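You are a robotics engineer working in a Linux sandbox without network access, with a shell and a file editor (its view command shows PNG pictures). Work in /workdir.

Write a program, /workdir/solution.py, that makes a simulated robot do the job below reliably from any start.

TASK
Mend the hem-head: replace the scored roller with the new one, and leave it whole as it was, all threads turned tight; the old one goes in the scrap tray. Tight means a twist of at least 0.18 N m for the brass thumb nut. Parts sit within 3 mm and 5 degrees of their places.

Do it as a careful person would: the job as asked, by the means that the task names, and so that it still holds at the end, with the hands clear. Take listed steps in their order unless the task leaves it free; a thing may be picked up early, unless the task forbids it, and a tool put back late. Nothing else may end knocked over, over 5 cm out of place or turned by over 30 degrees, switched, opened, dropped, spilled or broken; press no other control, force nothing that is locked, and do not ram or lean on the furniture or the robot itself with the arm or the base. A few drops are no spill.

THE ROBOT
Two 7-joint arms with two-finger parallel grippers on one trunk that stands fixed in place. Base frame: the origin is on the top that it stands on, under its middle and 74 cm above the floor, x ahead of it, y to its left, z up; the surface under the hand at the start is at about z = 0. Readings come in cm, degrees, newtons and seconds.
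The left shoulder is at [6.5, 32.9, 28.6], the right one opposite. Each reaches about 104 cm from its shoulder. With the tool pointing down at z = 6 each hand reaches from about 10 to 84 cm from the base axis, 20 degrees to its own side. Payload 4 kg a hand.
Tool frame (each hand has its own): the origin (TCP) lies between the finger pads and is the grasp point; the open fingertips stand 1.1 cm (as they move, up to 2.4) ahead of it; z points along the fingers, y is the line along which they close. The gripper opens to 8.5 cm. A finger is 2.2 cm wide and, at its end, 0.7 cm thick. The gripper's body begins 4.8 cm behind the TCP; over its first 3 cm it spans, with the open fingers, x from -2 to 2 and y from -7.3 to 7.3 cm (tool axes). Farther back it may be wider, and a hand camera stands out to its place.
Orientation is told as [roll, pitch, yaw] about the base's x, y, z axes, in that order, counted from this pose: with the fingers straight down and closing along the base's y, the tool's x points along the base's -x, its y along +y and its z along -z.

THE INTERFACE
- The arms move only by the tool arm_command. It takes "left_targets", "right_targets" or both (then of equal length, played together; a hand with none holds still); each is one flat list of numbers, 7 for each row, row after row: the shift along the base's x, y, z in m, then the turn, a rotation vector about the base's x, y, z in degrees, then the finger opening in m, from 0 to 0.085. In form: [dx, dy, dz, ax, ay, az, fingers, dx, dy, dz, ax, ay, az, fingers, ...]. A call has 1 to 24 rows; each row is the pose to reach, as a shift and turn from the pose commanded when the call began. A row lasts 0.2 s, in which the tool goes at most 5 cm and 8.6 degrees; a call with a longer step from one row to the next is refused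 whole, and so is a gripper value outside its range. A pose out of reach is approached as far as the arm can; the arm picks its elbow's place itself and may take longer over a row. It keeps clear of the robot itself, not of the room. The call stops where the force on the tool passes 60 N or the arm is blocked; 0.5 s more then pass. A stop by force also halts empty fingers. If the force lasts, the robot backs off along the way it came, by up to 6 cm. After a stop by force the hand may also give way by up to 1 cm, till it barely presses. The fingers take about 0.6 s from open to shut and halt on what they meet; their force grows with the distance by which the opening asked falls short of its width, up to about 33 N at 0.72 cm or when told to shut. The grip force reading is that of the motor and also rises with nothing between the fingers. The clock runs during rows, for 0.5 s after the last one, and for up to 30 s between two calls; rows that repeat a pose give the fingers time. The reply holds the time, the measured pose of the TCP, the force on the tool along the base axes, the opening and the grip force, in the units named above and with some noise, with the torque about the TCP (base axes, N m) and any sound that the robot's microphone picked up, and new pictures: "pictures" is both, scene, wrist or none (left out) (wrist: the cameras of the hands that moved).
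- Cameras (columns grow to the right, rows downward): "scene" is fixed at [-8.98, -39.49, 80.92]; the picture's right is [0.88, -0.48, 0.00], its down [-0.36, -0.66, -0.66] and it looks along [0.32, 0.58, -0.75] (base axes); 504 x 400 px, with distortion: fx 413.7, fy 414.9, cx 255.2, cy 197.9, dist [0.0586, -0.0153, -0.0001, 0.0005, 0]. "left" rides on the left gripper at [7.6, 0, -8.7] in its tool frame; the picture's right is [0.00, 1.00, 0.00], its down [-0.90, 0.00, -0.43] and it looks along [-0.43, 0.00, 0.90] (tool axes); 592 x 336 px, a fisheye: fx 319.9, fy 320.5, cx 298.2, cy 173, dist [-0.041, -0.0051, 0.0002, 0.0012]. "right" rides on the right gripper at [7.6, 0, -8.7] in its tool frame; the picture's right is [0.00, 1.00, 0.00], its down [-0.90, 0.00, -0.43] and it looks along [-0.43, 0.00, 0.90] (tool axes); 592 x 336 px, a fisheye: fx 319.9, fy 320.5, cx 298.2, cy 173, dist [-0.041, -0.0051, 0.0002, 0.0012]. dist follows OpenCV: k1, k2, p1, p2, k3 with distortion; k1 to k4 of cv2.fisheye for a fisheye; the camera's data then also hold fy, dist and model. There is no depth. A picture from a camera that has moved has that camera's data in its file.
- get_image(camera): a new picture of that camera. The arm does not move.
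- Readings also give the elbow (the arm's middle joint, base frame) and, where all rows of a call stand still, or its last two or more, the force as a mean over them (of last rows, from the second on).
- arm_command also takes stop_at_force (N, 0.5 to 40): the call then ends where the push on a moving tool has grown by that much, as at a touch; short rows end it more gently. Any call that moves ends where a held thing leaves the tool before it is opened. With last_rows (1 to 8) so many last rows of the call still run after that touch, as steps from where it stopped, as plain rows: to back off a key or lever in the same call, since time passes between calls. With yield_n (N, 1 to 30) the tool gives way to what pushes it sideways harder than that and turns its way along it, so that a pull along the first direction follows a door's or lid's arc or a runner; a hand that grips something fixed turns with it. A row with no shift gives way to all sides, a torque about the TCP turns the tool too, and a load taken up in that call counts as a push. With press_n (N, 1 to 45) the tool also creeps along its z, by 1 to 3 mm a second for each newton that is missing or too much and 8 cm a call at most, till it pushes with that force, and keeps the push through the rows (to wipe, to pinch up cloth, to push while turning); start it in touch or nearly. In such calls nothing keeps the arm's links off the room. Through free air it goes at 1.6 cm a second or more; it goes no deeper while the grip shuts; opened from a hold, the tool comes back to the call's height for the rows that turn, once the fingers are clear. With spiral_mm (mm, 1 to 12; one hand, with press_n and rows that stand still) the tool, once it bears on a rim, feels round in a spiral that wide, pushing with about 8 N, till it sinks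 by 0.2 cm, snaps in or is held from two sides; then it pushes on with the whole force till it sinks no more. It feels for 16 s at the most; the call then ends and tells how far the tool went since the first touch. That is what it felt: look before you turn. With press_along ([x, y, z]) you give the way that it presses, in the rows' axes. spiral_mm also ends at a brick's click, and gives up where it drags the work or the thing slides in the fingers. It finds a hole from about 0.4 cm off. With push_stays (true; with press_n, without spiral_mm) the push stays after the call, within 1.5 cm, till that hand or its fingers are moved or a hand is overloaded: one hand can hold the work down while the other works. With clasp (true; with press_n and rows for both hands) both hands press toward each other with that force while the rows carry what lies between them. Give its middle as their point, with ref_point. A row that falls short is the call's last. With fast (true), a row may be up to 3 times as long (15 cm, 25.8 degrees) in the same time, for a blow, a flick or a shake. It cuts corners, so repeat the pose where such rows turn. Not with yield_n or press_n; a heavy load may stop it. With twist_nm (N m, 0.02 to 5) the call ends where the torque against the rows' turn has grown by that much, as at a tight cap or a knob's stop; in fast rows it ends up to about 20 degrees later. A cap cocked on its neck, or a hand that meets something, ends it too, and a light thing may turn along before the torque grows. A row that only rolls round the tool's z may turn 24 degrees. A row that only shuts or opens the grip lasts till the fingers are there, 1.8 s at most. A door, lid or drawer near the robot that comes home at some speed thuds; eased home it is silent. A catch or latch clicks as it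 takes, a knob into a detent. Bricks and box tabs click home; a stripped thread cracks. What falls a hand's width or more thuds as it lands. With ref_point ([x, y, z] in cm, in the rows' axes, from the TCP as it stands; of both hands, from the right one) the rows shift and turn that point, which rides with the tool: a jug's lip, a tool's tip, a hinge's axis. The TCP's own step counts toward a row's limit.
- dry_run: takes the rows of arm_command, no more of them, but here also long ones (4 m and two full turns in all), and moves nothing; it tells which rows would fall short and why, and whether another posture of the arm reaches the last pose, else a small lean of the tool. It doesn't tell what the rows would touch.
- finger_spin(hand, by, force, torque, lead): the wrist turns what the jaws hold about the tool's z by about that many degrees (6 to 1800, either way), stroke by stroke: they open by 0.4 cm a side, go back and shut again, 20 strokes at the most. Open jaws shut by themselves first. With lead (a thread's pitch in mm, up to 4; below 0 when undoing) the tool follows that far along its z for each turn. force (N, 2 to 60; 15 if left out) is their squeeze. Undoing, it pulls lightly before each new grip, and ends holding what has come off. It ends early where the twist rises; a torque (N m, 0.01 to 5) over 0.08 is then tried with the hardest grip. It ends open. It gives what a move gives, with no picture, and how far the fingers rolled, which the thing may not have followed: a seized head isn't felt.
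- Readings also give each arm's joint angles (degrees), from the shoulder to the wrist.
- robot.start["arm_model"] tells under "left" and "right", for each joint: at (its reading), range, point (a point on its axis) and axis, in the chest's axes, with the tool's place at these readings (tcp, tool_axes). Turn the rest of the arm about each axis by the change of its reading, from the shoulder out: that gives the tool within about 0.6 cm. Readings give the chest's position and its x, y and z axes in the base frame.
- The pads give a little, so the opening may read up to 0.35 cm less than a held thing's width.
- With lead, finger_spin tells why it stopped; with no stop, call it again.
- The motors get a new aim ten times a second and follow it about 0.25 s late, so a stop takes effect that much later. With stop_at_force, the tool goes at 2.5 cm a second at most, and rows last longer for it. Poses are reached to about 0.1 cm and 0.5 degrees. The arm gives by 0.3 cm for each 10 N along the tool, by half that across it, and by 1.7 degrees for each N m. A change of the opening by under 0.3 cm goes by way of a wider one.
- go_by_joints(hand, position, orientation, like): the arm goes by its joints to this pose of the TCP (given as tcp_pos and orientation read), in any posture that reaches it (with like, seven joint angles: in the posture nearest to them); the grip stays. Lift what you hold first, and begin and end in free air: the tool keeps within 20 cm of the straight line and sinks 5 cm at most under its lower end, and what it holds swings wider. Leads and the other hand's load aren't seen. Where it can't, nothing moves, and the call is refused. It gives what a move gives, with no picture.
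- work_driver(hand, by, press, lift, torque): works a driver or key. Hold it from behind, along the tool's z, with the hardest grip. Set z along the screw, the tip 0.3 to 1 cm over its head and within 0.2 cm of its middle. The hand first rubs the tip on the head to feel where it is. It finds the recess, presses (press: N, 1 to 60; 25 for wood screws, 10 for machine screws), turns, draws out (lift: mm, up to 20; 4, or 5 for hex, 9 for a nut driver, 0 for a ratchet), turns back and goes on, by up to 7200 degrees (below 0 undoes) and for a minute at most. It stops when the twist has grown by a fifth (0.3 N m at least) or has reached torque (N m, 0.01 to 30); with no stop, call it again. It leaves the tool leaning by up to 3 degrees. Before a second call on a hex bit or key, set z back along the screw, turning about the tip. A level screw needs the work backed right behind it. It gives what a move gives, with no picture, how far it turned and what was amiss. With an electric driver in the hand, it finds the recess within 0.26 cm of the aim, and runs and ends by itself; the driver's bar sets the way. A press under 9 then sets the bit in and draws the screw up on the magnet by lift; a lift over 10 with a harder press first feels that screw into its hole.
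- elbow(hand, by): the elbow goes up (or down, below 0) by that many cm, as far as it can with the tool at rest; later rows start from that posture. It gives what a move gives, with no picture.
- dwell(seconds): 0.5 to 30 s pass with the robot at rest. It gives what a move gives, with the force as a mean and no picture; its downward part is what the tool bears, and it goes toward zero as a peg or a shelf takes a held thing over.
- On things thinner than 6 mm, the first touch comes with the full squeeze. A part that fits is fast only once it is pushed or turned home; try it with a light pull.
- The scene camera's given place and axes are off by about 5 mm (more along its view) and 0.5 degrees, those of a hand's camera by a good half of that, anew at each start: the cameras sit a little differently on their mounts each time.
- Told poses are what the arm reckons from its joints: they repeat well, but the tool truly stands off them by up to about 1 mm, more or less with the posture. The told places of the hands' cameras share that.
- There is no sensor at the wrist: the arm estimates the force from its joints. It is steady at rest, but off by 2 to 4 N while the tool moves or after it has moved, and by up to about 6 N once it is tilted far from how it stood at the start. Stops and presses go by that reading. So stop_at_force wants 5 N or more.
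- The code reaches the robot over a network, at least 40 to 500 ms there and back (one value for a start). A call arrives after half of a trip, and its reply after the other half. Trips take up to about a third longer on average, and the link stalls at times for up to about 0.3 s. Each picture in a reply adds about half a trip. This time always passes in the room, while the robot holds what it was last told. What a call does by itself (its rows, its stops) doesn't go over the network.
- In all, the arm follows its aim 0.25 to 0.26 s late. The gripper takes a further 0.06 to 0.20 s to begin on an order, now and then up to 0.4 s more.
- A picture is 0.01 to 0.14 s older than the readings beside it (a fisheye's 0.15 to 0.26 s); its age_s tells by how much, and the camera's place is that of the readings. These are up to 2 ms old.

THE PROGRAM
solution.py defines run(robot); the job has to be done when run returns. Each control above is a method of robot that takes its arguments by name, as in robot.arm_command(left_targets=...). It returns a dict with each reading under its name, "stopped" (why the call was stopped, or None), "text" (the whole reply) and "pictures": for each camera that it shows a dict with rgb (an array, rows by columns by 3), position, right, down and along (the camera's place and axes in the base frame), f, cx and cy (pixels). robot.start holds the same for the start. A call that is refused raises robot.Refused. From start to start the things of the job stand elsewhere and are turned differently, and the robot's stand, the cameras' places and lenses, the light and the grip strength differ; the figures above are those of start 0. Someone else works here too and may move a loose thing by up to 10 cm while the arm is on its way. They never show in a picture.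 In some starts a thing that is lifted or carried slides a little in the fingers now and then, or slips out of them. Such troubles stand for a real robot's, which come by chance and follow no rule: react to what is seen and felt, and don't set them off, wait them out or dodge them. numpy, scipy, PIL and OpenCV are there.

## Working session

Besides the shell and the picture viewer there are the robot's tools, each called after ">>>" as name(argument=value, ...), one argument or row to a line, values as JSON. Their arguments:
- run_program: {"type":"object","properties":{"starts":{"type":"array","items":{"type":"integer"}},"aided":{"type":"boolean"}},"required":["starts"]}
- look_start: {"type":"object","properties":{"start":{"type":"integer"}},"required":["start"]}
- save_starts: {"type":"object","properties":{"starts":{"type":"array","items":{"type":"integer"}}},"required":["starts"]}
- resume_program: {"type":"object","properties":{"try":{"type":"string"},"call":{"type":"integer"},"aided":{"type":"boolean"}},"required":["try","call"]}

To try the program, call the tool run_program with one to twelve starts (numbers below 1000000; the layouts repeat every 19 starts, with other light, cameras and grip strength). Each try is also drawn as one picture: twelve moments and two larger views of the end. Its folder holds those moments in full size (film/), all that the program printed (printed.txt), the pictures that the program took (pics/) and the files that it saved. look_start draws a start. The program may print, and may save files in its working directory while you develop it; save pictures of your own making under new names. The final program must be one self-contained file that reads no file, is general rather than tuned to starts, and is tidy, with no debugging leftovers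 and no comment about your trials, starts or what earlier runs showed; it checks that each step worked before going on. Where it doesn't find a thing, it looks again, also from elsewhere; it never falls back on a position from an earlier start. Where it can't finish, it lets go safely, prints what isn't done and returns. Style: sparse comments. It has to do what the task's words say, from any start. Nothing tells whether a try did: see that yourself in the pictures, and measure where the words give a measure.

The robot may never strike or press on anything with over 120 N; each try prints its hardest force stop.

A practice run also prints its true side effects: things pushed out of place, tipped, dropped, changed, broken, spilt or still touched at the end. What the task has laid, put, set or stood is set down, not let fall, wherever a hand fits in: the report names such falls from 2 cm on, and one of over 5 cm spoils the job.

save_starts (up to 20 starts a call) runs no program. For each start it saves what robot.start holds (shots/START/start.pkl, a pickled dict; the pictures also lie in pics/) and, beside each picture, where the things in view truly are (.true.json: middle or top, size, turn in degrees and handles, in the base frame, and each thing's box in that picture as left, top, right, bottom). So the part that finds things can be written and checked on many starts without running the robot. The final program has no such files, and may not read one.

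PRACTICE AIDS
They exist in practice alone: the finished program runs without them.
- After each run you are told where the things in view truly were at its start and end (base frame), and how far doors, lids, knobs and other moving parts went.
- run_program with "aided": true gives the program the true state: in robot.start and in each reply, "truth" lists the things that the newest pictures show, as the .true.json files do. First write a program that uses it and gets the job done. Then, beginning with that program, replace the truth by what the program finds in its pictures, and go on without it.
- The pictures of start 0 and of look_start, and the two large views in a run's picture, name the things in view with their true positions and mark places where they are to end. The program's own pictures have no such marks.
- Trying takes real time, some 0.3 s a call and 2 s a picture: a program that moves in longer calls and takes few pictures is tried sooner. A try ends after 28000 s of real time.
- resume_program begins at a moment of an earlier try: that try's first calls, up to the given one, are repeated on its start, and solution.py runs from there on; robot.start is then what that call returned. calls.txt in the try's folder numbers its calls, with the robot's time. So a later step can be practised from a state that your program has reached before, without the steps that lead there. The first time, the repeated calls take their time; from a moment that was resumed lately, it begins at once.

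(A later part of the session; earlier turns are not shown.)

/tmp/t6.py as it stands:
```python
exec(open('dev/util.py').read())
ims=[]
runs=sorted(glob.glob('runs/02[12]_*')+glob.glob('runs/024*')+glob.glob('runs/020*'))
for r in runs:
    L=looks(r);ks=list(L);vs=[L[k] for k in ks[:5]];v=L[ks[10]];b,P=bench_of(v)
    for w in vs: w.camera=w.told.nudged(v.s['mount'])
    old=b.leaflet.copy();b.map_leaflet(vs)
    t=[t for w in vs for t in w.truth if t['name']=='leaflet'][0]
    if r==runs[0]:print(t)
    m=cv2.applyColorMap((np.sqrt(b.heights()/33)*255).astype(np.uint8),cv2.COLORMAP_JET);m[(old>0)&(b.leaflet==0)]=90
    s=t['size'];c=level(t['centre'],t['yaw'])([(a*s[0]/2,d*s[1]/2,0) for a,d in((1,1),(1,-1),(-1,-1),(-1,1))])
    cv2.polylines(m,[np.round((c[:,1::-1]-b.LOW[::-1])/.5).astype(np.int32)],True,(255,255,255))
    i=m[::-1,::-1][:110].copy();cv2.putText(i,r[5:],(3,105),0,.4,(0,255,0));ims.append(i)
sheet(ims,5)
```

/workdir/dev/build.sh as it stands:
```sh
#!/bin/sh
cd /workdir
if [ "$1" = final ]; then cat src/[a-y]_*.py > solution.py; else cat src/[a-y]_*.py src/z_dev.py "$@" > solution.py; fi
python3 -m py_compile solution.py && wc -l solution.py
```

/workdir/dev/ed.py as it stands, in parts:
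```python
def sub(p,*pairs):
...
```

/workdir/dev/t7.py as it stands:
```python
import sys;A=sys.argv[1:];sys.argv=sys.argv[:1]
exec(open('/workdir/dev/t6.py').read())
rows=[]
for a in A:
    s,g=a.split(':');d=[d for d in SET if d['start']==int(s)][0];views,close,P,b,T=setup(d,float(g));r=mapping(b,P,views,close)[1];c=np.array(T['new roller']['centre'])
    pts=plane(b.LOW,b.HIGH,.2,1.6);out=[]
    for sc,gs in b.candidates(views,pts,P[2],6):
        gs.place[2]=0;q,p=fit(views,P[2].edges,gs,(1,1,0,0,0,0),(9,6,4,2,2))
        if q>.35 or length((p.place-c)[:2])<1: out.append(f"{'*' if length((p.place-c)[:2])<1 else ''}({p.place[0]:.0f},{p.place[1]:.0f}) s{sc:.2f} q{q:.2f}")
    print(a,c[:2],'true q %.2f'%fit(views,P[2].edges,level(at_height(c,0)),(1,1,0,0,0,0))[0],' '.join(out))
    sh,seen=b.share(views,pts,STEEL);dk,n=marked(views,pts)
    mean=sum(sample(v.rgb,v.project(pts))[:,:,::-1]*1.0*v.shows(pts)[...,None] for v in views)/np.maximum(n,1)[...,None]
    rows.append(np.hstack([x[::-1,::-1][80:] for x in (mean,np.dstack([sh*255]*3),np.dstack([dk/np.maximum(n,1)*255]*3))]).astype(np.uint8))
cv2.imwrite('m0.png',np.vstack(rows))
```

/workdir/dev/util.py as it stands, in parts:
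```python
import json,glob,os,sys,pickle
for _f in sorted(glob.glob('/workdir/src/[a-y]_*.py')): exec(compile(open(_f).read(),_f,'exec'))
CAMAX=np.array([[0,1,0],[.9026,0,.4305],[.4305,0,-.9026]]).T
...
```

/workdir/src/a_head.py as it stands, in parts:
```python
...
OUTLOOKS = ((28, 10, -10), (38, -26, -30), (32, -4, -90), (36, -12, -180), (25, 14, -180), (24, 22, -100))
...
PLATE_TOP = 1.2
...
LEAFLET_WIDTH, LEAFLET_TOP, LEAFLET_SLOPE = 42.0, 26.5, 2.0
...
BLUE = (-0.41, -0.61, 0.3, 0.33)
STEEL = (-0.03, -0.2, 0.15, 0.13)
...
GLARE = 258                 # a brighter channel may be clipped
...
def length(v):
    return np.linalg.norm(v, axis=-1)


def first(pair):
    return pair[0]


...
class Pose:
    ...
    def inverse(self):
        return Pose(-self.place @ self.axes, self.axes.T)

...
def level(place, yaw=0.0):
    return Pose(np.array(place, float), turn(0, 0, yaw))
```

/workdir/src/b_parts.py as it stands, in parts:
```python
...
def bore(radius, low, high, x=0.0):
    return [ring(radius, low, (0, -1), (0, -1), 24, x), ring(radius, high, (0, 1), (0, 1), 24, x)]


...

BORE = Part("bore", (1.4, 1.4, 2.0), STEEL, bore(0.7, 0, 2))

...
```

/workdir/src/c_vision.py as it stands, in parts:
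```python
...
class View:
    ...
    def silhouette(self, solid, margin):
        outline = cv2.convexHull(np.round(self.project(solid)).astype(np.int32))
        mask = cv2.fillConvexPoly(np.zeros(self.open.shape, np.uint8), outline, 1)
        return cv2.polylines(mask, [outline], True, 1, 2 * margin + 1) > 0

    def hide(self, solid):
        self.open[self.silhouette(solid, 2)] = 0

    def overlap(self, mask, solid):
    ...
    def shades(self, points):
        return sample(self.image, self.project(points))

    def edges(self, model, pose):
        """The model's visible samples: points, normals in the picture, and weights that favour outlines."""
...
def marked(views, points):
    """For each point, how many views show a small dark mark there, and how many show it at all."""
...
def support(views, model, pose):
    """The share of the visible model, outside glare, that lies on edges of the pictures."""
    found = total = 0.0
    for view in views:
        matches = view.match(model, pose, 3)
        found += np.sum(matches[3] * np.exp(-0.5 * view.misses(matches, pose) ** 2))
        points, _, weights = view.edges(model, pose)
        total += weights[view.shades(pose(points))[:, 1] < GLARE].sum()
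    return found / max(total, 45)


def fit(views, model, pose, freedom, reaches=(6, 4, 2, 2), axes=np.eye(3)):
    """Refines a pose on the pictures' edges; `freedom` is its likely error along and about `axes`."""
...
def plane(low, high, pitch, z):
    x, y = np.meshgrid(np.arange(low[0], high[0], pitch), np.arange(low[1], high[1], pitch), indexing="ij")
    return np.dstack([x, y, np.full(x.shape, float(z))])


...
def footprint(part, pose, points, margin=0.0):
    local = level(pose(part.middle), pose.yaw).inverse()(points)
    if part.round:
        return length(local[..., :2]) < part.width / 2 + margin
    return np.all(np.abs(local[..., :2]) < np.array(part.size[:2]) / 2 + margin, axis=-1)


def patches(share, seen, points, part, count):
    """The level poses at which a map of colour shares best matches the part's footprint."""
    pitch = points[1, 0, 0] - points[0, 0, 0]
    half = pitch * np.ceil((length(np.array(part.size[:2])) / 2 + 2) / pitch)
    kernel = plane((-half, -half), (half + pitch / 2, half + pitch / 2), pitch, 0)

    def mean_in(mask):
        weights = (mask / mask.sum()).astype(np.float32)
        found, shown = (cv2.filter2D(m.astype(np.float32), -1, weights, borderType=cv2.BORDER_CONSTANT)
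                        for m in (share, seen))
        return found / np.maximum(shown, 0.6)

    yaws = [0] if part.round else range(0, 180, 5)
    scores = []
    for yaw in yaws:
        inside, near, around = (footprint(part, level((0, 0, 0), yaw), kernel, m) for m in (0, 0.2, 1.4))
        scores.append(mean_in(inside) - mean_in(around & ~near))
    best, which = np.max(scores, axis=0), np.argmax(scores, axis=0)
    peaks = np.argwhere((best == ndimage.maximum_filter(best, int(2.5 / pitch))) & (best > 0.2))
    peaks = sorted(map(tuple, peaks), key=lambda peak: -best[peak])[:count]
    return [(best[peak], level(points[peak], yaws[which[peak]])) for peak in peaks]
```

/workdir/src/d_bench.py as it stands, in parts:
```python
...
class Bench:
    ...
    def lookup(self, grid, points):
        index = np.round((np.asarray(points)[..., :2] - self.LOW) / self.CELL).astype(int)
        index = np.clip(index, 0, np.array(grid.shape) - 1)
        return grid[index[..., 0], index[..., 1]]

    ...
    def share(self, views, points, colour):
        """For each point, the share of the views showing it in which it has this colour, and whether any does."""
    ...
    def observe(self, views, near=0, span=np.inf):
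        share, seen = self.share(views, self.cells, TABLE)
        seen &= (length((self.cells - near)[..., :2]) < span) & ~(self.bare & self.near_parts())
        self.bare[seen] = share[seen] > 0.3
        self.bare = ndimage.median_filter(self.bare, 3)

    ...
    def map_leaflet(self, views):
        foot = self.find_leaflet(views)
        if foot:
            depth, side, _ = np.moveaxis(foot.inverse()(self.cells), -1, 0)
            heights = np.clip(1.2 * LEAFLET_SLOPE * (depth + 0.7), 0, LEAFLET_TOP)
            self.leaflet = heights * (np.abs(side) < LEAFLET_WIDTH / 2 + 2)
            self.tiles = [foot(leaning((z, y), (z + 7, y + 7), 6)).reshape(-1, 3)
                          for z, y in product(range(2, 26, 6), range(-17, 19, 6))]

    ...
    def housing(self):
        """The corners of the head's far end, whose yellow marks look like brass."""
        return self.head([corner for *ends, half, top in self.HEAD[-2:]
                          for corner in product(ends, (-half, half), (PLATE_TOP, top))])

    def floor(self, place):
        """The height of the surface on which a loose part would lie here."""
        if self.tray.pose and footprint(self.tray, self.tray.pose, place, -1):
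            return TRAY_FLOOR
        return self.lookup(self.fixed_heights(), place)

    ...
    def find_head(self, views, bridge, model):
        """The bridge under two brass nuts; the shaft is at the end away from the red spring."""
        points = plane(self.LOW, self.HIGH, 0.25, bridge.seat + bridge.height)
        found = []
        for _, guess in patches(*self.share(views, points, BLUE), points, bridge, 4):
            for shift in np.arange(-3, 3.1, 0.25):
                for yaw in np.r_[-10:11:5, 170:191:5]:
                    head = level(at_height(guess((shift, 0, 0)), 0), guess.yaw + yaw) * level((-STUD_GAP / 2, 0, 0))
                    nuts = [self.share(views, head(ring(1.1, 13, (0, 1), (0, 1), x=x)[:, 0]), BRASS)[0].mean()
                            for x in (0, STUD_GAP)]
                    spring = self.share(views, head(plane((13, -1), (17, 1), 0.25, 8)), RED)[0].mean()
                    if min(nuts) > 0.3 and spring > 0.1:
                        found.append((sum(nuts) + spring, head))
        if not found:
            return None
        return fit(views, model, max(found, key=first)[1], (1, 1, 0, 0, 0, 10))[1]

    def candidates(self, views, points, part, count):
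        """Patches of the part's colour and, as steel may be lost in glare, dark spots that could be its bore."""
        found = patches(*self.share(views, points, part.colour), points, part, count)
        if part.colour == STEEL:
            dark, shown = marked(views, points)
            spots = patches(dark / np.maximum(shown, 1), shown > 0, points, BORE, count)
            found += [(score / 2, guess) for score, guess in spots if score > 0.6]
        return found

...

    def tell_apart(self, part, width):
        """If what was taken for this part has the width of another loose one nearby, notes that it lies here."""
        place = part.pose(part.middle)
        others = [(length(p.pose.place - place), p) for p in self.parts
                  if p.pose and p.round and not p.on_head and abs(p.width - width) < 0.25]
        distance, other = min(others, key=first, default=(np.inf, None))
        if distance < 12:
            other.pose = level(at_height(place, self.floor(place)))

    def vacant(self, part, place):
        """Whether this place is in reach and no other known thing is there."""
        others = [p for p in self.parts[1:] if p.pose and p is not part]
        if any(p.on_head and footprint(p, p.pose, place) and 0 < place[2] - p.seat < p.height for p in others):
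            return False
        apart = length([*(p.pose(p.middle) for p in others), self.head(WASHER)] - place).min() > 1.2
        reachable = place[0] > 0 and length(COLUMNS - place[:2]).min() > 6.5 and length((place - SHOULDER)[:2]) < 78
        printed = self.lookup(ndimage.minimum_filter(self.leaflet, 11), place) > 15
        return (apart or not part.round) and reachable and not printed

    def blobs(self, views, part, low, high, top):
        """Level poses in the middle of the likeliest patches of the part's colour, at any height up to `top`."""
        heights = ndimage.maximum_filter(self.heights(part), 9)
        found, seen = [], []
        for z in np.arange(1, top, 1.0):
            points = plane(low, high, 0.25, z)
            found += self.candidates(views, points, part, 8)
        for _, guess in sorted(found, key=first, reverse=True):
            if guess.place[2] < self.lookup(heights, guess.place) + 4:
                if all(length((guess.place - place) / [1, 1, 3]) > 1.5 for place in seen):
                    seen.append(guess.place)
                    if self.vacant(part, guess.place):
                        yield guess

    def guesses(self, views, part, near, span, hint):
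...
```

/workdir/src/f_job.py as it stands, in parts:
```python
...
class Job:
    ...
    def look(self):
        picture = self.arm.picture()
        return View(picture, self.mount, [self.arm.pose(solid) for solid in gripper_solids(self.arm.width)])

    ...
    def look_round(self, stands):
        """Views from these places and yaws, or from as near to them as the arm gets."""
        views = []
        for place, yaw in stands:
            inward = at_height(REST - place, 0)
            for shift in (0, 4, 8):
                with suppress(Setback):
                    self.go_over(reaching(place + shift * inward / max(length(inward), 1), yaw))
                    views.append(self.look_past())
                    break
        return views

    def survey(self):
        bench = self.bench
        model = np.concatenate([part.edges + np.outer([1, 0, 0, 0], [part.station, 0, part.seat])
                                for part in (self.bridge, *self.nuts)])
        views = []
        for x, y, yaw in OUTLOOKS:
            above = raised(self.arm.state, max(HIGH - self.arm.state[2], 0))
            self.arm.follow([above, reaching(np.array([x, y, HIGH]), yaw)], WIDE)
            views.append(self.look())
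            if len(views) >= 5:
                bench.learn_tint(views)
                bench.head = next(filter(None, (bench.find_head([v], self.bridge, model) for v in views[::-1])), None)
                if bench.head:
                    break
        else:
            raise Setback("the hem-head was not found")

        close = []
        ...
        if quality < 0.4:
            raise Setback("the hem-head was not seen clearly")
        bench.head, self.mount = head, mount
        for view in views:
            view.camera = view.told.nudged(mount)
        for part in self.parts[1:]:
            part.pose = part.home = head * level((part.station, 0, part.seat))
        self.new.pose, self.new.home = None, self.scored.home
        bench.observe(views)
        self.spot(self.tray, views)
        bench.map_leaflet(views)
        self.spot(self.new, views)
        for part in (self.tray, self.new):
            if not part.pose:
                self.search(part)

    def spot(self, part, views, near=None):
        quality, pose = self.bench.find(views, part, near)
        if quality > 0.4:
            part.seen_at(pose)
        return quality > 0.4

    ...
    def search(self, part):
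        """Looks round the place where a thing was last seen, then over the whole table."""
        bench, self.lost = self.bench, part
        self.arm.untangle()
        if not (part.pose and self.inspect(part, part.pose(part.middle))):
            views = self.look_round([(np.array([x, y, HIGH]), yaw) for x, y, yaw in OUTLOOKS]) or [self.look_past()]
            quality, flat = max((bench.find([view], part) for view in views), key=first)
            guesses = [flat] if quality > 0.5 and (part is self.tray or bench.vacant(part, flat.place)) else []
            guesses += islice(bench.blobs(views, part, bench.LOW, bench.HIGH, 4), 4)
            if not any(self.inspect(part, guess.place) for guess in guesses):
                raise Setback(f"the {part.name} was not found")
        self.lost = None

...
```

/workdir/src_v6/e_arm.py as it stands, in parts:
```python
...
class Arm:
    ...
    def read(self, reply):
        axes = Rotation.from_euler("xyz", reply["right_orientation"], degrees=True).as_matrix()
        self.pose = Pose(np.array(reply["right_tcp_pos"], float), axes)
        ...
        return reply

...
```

View /workdir/m0.png

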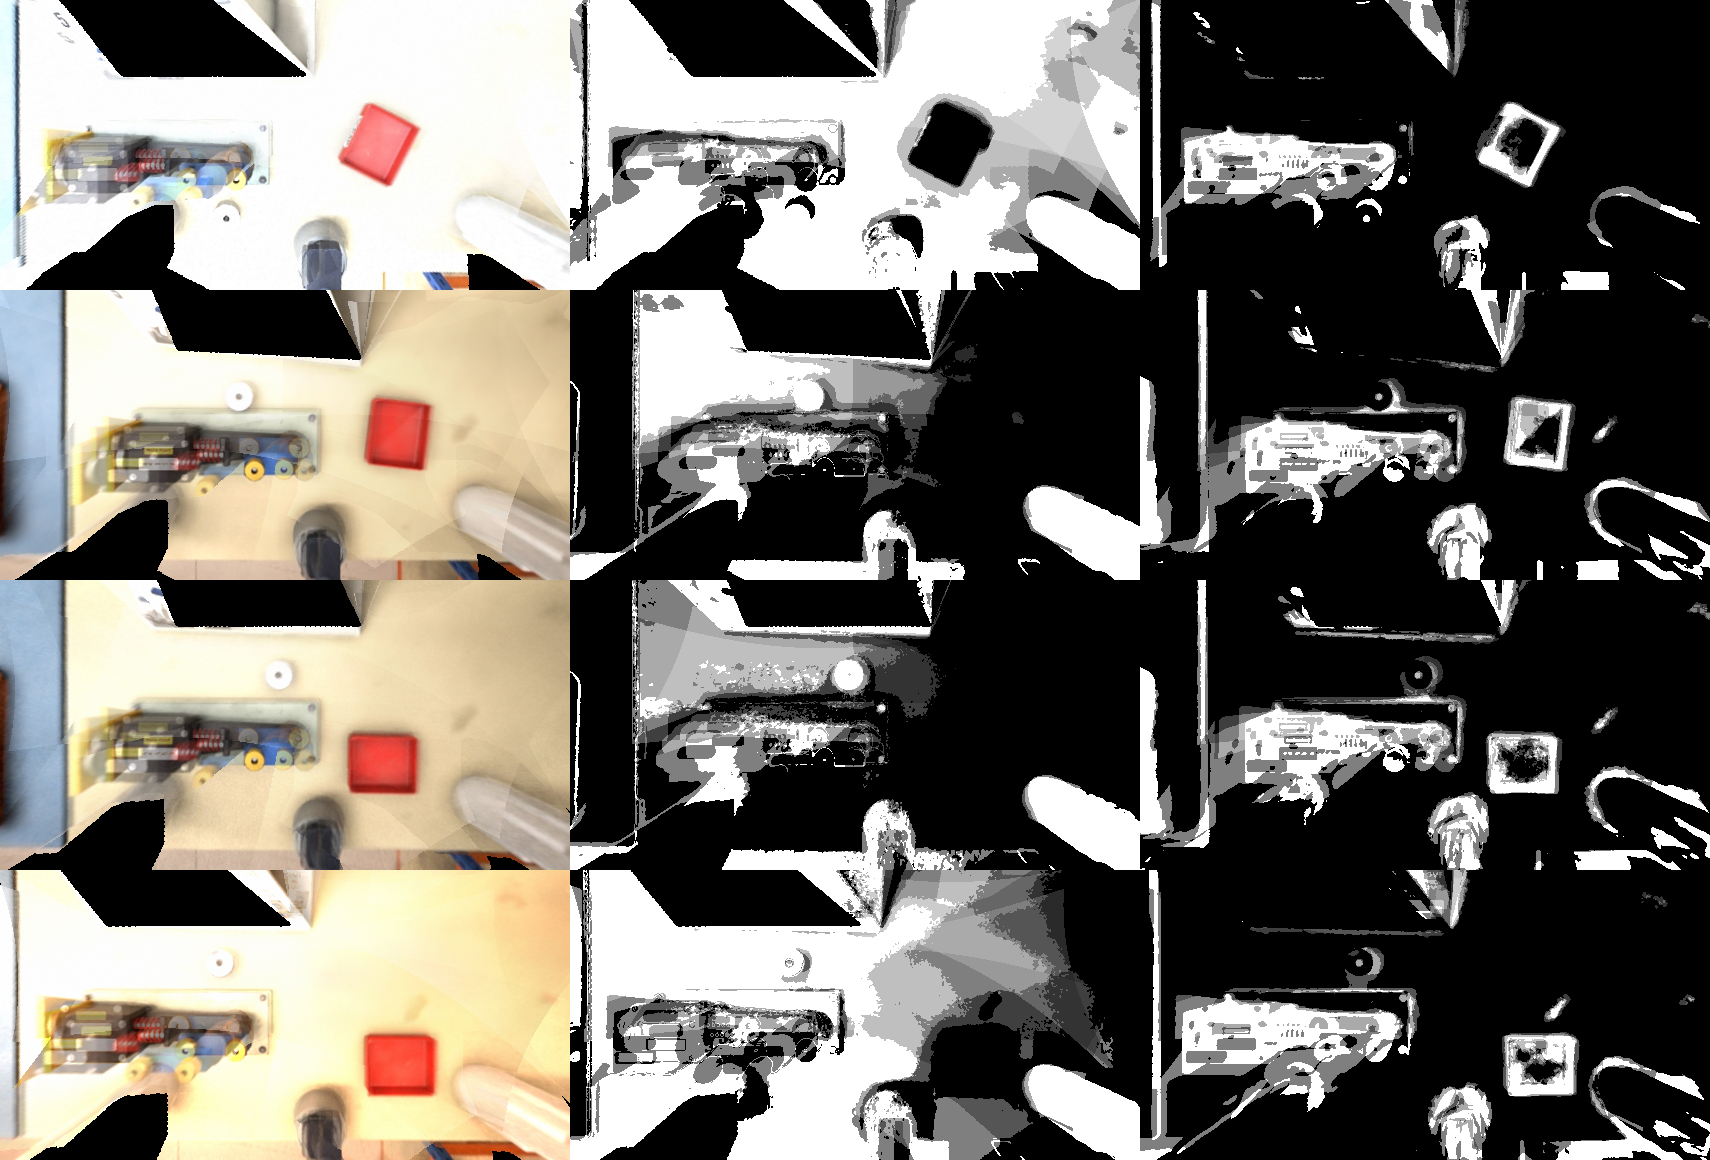

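```bash
cd /workdir && python3 - <<'E'
exec(open('dev/ed.py').read())
sub('c_vision.py',
('view.shades(pose(points))[:, 1] < GLARE','view.shades(pose(points)).min(axis=1) < GLARE'),
('def patches(share, seen, points, part, count):','def patches(share, seen, points, part):'),
('''    peaks = sorted(map(tuple, peaks), key=lambda peak: -best[peak])[:count]
    return [(best[peak], level(points[peak], yaws[which[peak]])) for peak in peaks]
''','''    for peak in sorted(map(tuple, peaks), key=lambda peak: -best[peak]):
        yield best[peak], level(points[peak], yaws[which[peak]])
'''),
('''at which a map of colour shares best matches the part's footprint."""''','''at which a map of colour shares matches the part's footprint, the best first."""'''))
sub('b_parts.py',('(1.4, 1.4, 2.0), STEEL, bore(0.7, 0, 2)','(1.0, 1.0, 2.0), STEEL, bore(0.5, 0, 2)'))
sub('d_bench.py',
('in patches(*self.share(views, points, BLUE), points, bridge, 4):','in islice(patches(*self.share(views, points, BLUE), points, bridge), 4):'),
(('    def candidates','    def tell_apart'),'''    def candidates(self, views, points, part):
        """Patches of the part's colour and, as steel may be lost in glare, dark spots that could be its bore."""
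        cues = [patches(*self.share(views, points, part.colour), points, part)]
        if part.colour == STEEL:
            dark, shown = marked(views, points)
            cues.append(patches(0.6 * dark / np.maximum(shown, 1), shown > 0, points, BORE))
        for found in cues:
            yield from islice(((score, guess) for score, guess in found if self.vacant(part, guess.place)), 6)

    def find(self, views, part, near=None):
        """The best match of a loose part, lying flat, as (support, pose)."""
        for view, solid in product(views, [self.housing(), *self.tiles]):
            view.hide(solid)
        low, high = (self.LOW, self.HIGH) if near is None else (near - 16, near + 16)
        points = plane(low, high, 0.2, part.height * 0.8)
        others = [p for p in self.parts if p.pose and p not in (part, self.tray) and not p.on_head]
        found = [(0.0, None)]
        unmoved = [(1, level(part.pose.place, part.pose.yaw))] if part.pose and near is not None else []
        for score, guess in (*unmoved, *self.candidates(views, points, part)):
            if part is not self.tray and any(length((p.pose.place - guess.place)[:2]) < 1.5 for p in others):
                continue
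            guess.place[2] = 0 if part is self.tray else self.floor(guess.place)
            if guess.place[2] <= PLATE_TOP and self.lookup(self.leaflet, guess.place) < 15:
                quality, pose = fit(views, part.edges, guess, (1, 1, 0, 0, 0, 0 if part.round else 10), (9, 6, 4, 2, 2))
                found.append((quality * min(1, score / 0.4), pose))
        return max(found, key=first)

'''),
('self.candidates(views, points, part, 8)','self.candidates(views, points, part)'),
('''                    if self.vacant(part, guess.place):
                        yield guess
''','''                    yield guess
'''))
E
sed -i 's/P\[2\],6)/P[2])/' dev/t7.py; time python3 dev/t6.py 1 2; python3 dev/t6.py 1.3,1.7,2.1 4
```

```text
gain 1.0 n 53 t 4.1 med under 0.0 over 0.6 room 538
  under>2 1[42:2.1] over>4 0[] room<100 0[] 
  tray miss 0[] roller miss 0[] wrong 1[204:0.46]
gain 1.3 n 30 t 4.0 med under 0.0 over 0.5 room 515
  under>2 1[48:2.1] over>4 0[] room<100 0[] 
  tray miss 0[] roller miss 1[11:0.23] wrong 3[35:0.73 101:0.7 204:0.46]
gain 1.7 n 30 t 3.8 med under 1.0 over 0.5 room 508
  under>2 4[11:8.5 48:2.1 133:2.5 6051:99] over>4 0[] room<100 0[] 
  tray miss 0[] roller miss 2[0:0.26 6014:0.28] wrong 3[19:0.45 204:0.46 6053:0.4]
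gain 2.1 n 30 t 3.9 med under 1.5 over 0.5 room 510
  under>2 5[11:15 30:2.5 133:2.1 6014:3 6051:99] over>4 0[] room<100 1[11:47] 
  tray miss 0[] roller miss 3[39:0.27 133:0.33 6014:0.33] wrong 8[0:0.41 11:0.42 19:0.41 30:0.4 14:0.54 48:0.45 204:0.46]
real	2m0.668s
user	3m43.836s
sys	0m1.404s
```

```bash
cd /workdir && sed -i 's/({p.place\[0\]:.0f},{p.place\[1\]:.0f})/({gs.place[0]:.1f},{gs.place[1]:.1f})>({p.place[0]:.1f},{p.place[1]:.1f})/' dev/t7.py; python3 dev/t7.py 204:1 11:1.3 35:1.3 101:1.3 0:1.7 19:1.7 14:2.1 48:2.1
```

```text
204:1 [ 6.4 18.7] true q 0.89 (7.4,40.4)>(7.7,39.0) s0.52 q0.38 (18.0,29.0)>(18.1,29.1) s0.33 q0.36 (6.2,18.6)>(5.4,18.8) s0.59 q0.45 (9.6,17.8)>(9.5,17.9) s0.45 q0.46
11:1.3 [28.5 15.9] true q 0.67 
35:1.3 [20.3 -4.1] true q 0.71 *(20.2,-4.0)>(20.4,-4.1) s0.95 q0.71 *(20.2,-4.2)>(20.4,-4.1) s0.55 q0.71 (38.0,33.2)>(38.7,31.7) s0.46 q0.73
101:1.3 [28.2  1.8] true q 0.68 *(28.2,2.0)>(28.1,1.9) s0.91 q0.68 *(28.0,1.8)>(28.1,1.9) s0.58 q0.68 (35.8,26.4)>(36.8,25.3) s0.48 q0.70
0:1.7 [30.9  7.9] true q 0.63 (18.4,18.0)>(18.8,17.9) s0.36 q0.39 (18.4,15.2)>(18.6,15.2) s0.32 q0.37
19:1.7 [30.9  7.9] true q 0.58 (47.6,32.6)>(47.4,32.4) s0.51 q0.45
14:2.1 [ 6.4 18.7] true q 0.86 (6.2,18.6)>(5.4,18.9) s0.30 q0.54 (6.0,18.6)>(5.4,18.9) s0.60 q0.54 (6.0,18.8)>(5.4,18.9) s0.60 q0.54 (6.2,18.6)>(5.4,18.9) s0.60 q0.54 (6.2,18.8)>(5.4,18.9) s0.60 q0.54
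48:2.1 [31.2 19.8] true q 0.81 (9.4,-5.8)>(9.8,-6.0) s0.33 q0.38 (12.2,16.6)>(12.8,16.5) s0.39 q0.46
```

```bash
cd /workdir && python3 - <<'E'
exec(open('dev/ed.py').read())
sub('c_vision.py',
('total += weights[view.shades(pose(points)).min(axis=1) < GLARE].sum()','total += weights @ np.where(view.shades(pose(points)).min(axis=1) > GLARE, 0.25, 1)'),
('"""The share of the visible model, outside glare, that lies on edges of the pictures."""','"""The share of the visible model that lies on edges of the pictures; what is lost in glare counts little."""'),
('''    peaks = np.argwhere(''','''    best += ndimage.gaussian_filter(best, 2) / 1000       # breaks ties
    peaks = np.argwhere('''))
sub('d_bench.py',
('heights * (np.abs(side) < LEAFLET_WIDTH / 2 + 2)','heights * (np.abs(side - 3) < LEAFLET_WIDTH / 2 + 4.5)'),
('range(-17, 19, 6)','range(-17, 25, 6)'),
('ndimage.minimum_filter(self.leaflet, 11), place) > 15','ndimage.minimum_filter1d(self.leaflet, 21), place) > place[2] + 5'),
('def candidates(self, views, points, part):','def candidates(self, views, points, part, highest=np.inf):'),
('''            yield from islice(((score, guess) for score, guess in found if self.vacant(part, guess.place)), 6)
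''','''            yield from islice(((score, guess) for score, guess in found
                               if self.floor(guess.place) <= highest and self.vacant(part, guess.place)), 6)
'''),
('*self.candidates(views, points, part))','*self.candidates(views, points, part, PLATE_TOP))'),
('''            if guess.place[2] <= PLATE_TOP and self.lookup(self.leaflet, guess.place) < 15:
                quality, pose = fit(views, part.edges, guess, (1, 1, 0, 0, 0, 0 if part.round else 10), (9, 6, 4, 2, 2))
''','''            for reaches in ((9, 6, 4, 2, 2), (3, 2, 2)):
                quality, pose = fit(views, part.edges, guess, (1, 1, 0, 0, 0, 0 if part.round else 10), reaches)
'''))
E
time python3 dev/t6.py 1 2; python3 dev/t6.py 1.3,1.7,2.1 4
```

```text
gain 1.0 n 53 t 4.1 med under 0.0 over 0.6 room 546
  under>2 0[] over>4 0[] room<100 0[] 
  tray miss 0[] roller miss 0[] wrong 0[]
gain 1.3 n 30 t 4.1 med under 0.0 over 0.5 room 523
  under>2 0[] over>4 0[] room<100 0[] 
  tray miss 0[] roller miss 0[] wrong 0[]
gain 1.7 n 30 t 4.1 med under 0.0 over 0.5 room 516
  under>2 2[11:3.4 6051:99] over>4 0[] room<100 0[] 
  tray miss 0[] roller miss 4[0:0.26 19:0.27 6014:0.28 6053:0.34] wrong 0[]
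gain 2.1 n 30 t 4.4 med under 0.0 over 0.5 room 517
  under>2 2[11:9 6051:99] over>4 0[] room<100 1[11:58] 
  tray miss 0[] roller miss 10[0:0.34 11:0.34 19:0.36 30:0.29 39:0.3 48:0.38 133:0.27] wrong 0[]
real	2m1.568s
user	3m46.172s
sys	0m1.362s
```

```bash
cd /workdir && sed -i 's/b.candidates(views,pts,P\[2\])/b.candidates(views,pts,P[2],PLATE_TOP)/' dev/t7.py; python3 dev/t7.py 0:1.7 6014:1.7 6053:1.7 30:2.1
```

```text
0:1.7 [30.9  7.9] true q 0.39 
6014:1.7 [31.2 19.8] true q 0.66 (15.6,30.8)>(15.5,31.1) s0.30 q0.42
6053:1.7 [28.5 15.9] true q 0.59 (10.2,26.4)>(10.7,25.1) s0.26 q0.37 (12.8,23.8)>(12.7,23.4) s0.41 q0.38
30:2.1 [28.5 15.9] true q 0.60 
```

View /workdir/m0.png

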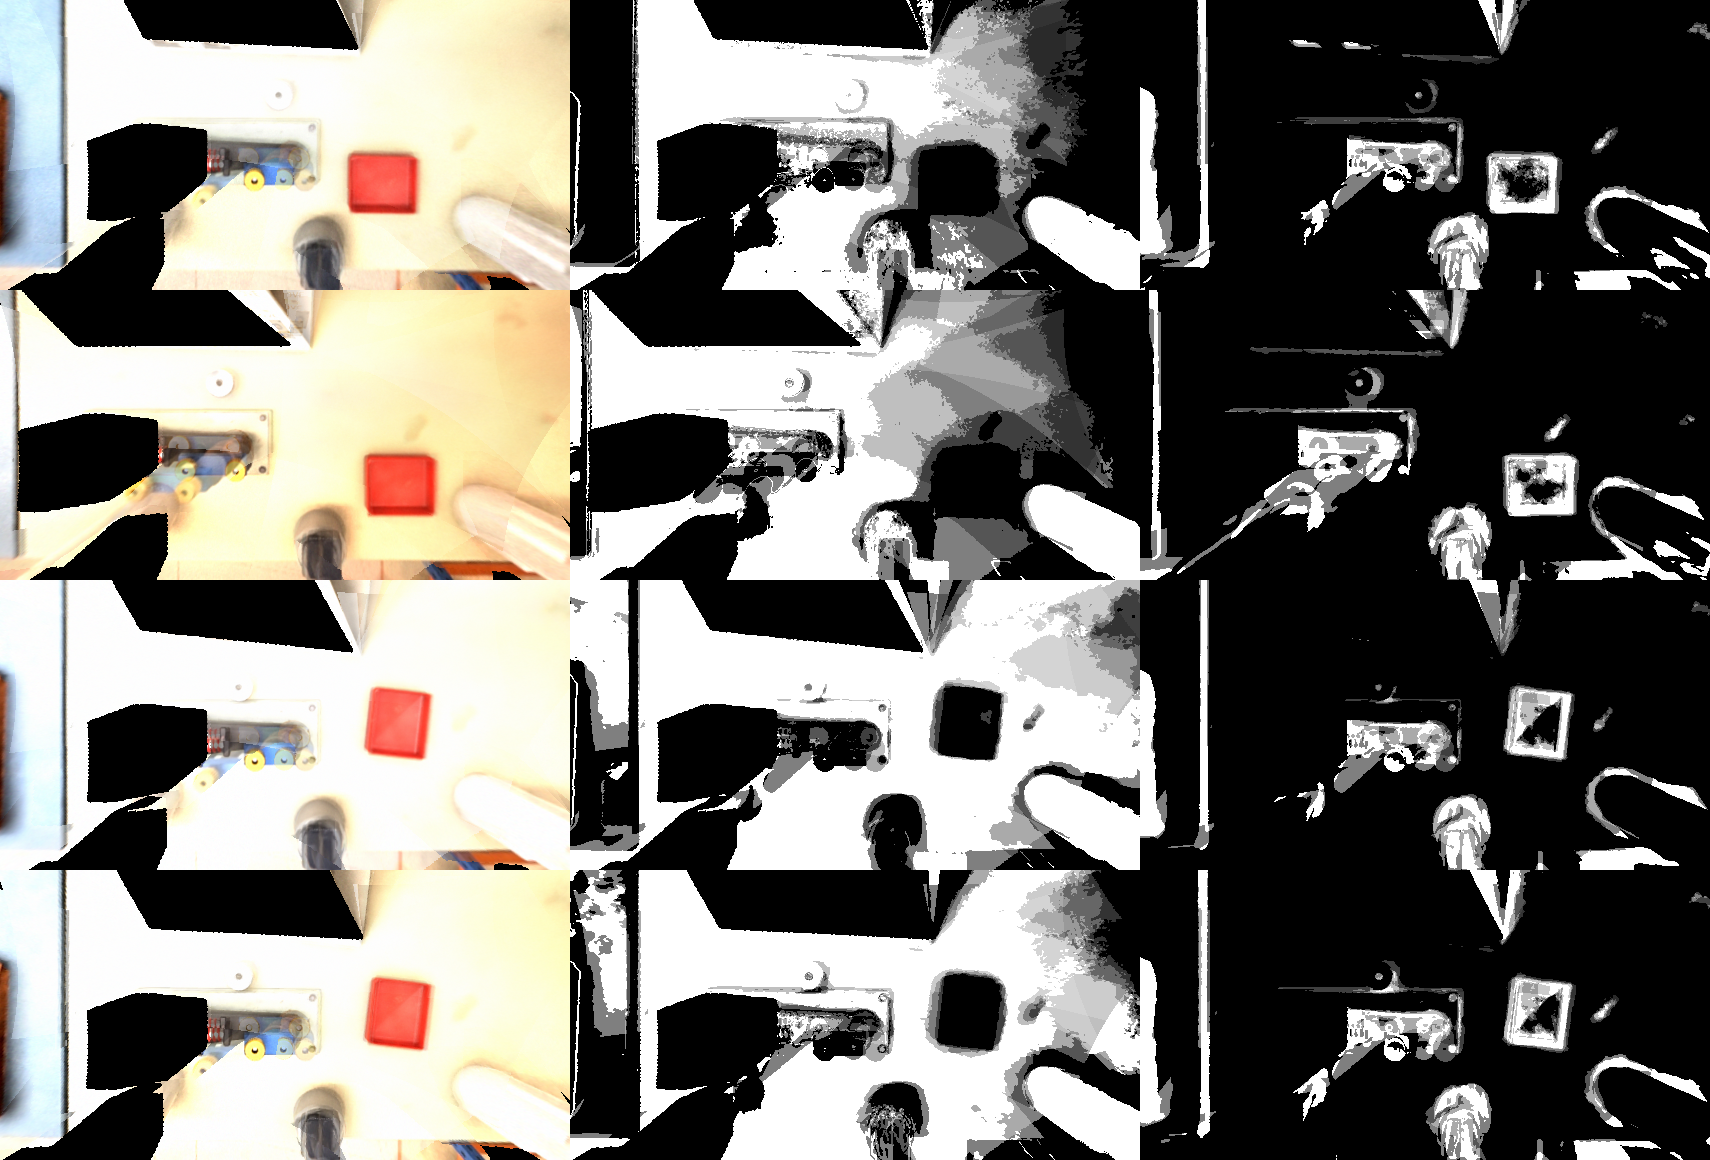

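```bash
cd /workdir && python3 - <<'E'
exec(open('dev/ed.py').read())
sub('d_bench.py',
('patches(0.6 * dark / np.maximum(shown, 1), shown > 0','patches(np.minimum(dark / np.maximum(shown, 1), 0.5), shown > 0'),
('''        for view, solid in product(views, [self.housing(), *self.tiles]):
''','''        mounted = [p.pose(p.edges[:, 0]) for p in self.parts if p.on_head and p is not part]
        for view, solid in product(views, [self.housing(), *mounted, *self.tiles]):
'''))
sub('f_job.py',
('''        views = []
        for x, y, yaw in OUTLOOKS:''','''        views = [self.look()]
        for x, y, yaw in OUTLOOKS:'''),
('if len(views) >= 5:','if len(views) > 5:'),
('''        bench.observe(views)
        self.spot(self.tray, views)
        bench.map_leaflet(views)
        self.spot(self.new, views)
        for part in (self.tray, self.new):
            if not part.pose:
                self.search(part)
''','''        bench.observe(views)
        bench.map_leaflet(views + close)
        for part in [part for part in (self.tray, self.new) if not self.spot(part, views)]:
            self.search(part)
'''),
('guesses = [flat] if quality > 0.5 and (part is self.tray or bench.vacant(part, flat.place)) else []','guesses = [flat] if quality > 0.45 else []'))
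E
time python3 dev/t6.py 1 1; python3 dev/t6.py 1.3,1.7,2.1 4; ls dev; head -c 1500 dev/t5.py
```

```text
gain 1.0 n 100 t 4.0 med under 0.0 over 0.6 room 556
  under>2 0[] over>4 0[] room<100 0[] 
  tray miss 0[] roller miss 0[] wrong 0[]
gain 1.3 n 30 t 3.9 med under 0.0 over 0.5 room 523
  under>2 0[] over>4 0[] room<100 0[] 
  tray miss 0[] roller miss 0[] wrong 0[]
gain 1.7 n 30 t 3.9 med under 0.0 over 0.5 room 516
  under>2 2[11:3.4 6051:99] over>4 0[] room<100 0[] 
  tray miss 0[] roller miss 1[0:0.39] wrong 0[]
gain 2.1 n 30 t 3.9 med under 0.0 over 0.5 room 517
  under>2 2[11:9 6051:99] over>4 0[] room<100 1[11:58] 
  tray miss 0[] roller miss 4[0:0.38 19:0.37 6051:0.38 6053:0.2] wrong 0[]
base0.py
base1.py
build.sh
calls.sh
col.py
drop.py
drop2.py
ed.py
exp_left.py
expo.py
expo2.py
geo.py
j.sh
l.sh
leaf.py
map.py
mkresume.sh
mkset.py
mont.py
moved.py
offset.py
pp.py
rep.py
resume.py
set.pkl
show.py
stat.py
t1.py
t2.py
t3.py
t4.py
t5.py
t6.py
t7.py
t8.py
t9.py
util.py
vm.py
exec(open('dev/util.py').read())
import time,re
from multiprocessing import Pool
cv2.setNumThreads(1)
NAMES={'scored roller':'scored roller','new roller':'new roller','spacer':'bronze spacer','bevelled roller':'bevelled pre-hem roller','bridge':'blue bearing bridge','shaft nut':'brass thumb nut','post nut':'brass thumb nut'}
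def bench2(v):
    parts=make_parts();b=Bench(parts);s=v.s
    for p in parts: p.pose=s['poses'][p.name] and Pose(*s['poses'][p.name]);p.home=s['homes'][p.name] and Pose(*s['homes'][p.name])
    b.head=Pose(*s['head']);b.table_tint=s['tint'];lf=s['leaflet'].astype(float);bare=np.unpackbits(s['bare'])[:lf.size].reshape(lf.shape)>0
    n,m=b.bare.shape;b.bare=bare[-n:,-m:];b.leaflet=lf[-n:,-m:]
    return b,{p.name:p for p in parts}
cases=[]
for run in [r for a in sys.argv[1:] for r in sorted(glob.glob(a))]:
    L=None;seen={}
    for l in open(run+'/log.txt'):
        m=re.match(r'  fallen (\d+) ([a-z ]+) ',l)
        if not m:continue
        L=L or looks(run);n=int(m[1]);vs=[v for k,v in L.items() if k<=n][-3:];vs=[v for v in vs if length((v.hand.place-vs[-1].hand.place)[:2])<1]
        b,P=bench2(vs[-1]);p=P[m[2]]
        ts=[t for v in vs+[w for k,w in L.items() if k>n][:0] for t in v.truth if t['name']==NAMES[p.name]]
        if 'nut' in p.name:
            o=P['post nut' if p.name=='shaft nut' else 'shaft nut'];ts=[t for t in ts if length(o.pose(o.middle)-t['centre'])>1.2]
        ts=[t for t in ts if np.abs(vs[-1].hand.place-t['centre'])[:2].max()<1real	3m39.662s
user	6m55.860s
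sys	0m2.176s
```

```bash
cd /workdir && python3 - <<'E'
exec(open('dev/ed.py').read())
sub('c_vision.py',
('''        self.open[self.silhouette(solid, 2)] = 0
''','''        if self.camera.inverse()(solid)[:, 2].max() > 0:
            self.open[self.silhouette(solid, 2)] = 0
'''))
sub('d_bench.py',
(('        cues = [patches(','        for found in cues'),'''        share, seen = self.share(views, points, part.colour)
        cues = [patches(share, seen, points, part)]
        if part.colour == STEEL and points[..., 2].max() < PLATE_TOP + part.height:
            dark, shown = marked(views, points)
            spots = np.minimum(dark / np.maximum(shown, 1), 0.5) * (ndimage.uniform_filter(share, 17) > 0.5)
            cues.append(patches(spots, seen, points, BORE))
'''))
E
tail -n +19 dev/t5.py | cut -c1-260; python3 dev/t6.py 1,1.7 4; grep -c "fallen" runs/04[13]*/log.txt runs/055*/log.txt | awk -F: '{s+=$2} END{print s}'
```

```text
        b,P=bench2(vs[-1]);p=P[m[2]]
        ts=[t for v in vs+[w for k,w in L.items() if k>n][:0] for t in v.truth if t['name']==NAMES[p.name]]
        if 'nut' in p.name:
            o=P['post nut' if p.name=='shaft nut' else 'shaft nut'];ts=[t for t in ts if length(o.pose(o.middle)-t['centre'])>1.2]
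        ts=[t for t in ts if np.abs(vs[-1].hand.place-t['centre'])[:2].max()<16]
        key=(p.name,str(ts[0]['centre']) if ts else tuple(vs[-1].hand.place.round(-1)));seen[key]=seen.get(key,0)+1
        if seen[key]<=2: cases.append((run,n,vs,p.name,ts[0] if ts else None))
def one(k):
    run,n,vs,name,t=cases[k];b,P=bench2(vs[-1]);[v.hide(b.housing()) for v in vs];p=P[name];t0=time.time();near=vs[-1].hand.place
    span=18 if not t or length((near-t['centre'])[:2])>.6 else 4
    q,pose=b.find_fallen(vs,p,near,span);c=pose(p.middle);tl=pose.tilt
    if t:
        tt=t['tilt'] if p.sided else min(t['tilt'],180-t['tilt']);bad=length(c-t['centre'])>.25 or abs(tt-tl)>8 or q<.6
    else: bad=.2<q<.6
    return bad,f"{run[5:]} {n} {name} q {q:.2f} {c.round(1)} T{tl:.0f} z{near[2]:.0f} | {t and (t['centre'],t['tilt'])} {time.time()-t0:.0f}s",[crop(v,p.edges,pose,f'{run[5:]} {n}\n{q:.2f} T{tl:.0f}',S=160) for v in (vs*2)[:3]],q,bool(t)
if __name__=='__main__':
    R=Pool(os.cpu_count()).map(one,range(len(cases)),1)
    for r in R:
        if r[0] or os.environ.get('ALL'):print(r[1].replace('np.float64',''))
    print(len(R),'cases; bad',sum(r[0] for r in R),'good q',np.percentile([r[3] for r in R if r[4] and not r[0]],[0,10,50]).round(2))
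    ims=[i for r in R if r[0] for i in r[2]][:54]
    if ims:sheet(ims,9)
gain 1.0 n 30 t 4.3 med under 0.0 over 0.6 room 536
  under>2 0[] over>4 0[] room<100 0[] 
  tray miss 0[] roller miss 0[] wrong 0[]
gain 1.7 n 30 t 4.1 med under 0.0 over 0.5 room 516
  under>2 2[11:3.4 6051:99] over>4 0[] room<100 0[] 
  tray miss 0[] roller miss 1[0:0.39] wrong 0[]
418
```

```bash
cd /workdir && sed -i "s#glob.glob('/workdir/src/\[a-y\]_\*.py')#glob.glob('/workdir/'+os.environ.get('SRC','src')+'/[a-y]_*.py')#" dev/util.py && cp -r src src_v7a && dev/build.sh && (export OMP_NUM_THREADS=1 ALL=1; (SRC=src_v7a nice python3 dev/t5.py 'runs/043*' 'runs/055*' > /tmp/t5_new.txt 2>&1; SRC=src_v6 nice python3 dev/t5.py 'runs/043*' 'runs/055*' > /tmp/t5_old.txt 2>&1) > /dev/null 2>&1 &)
```

```text
1534 solution.py
```

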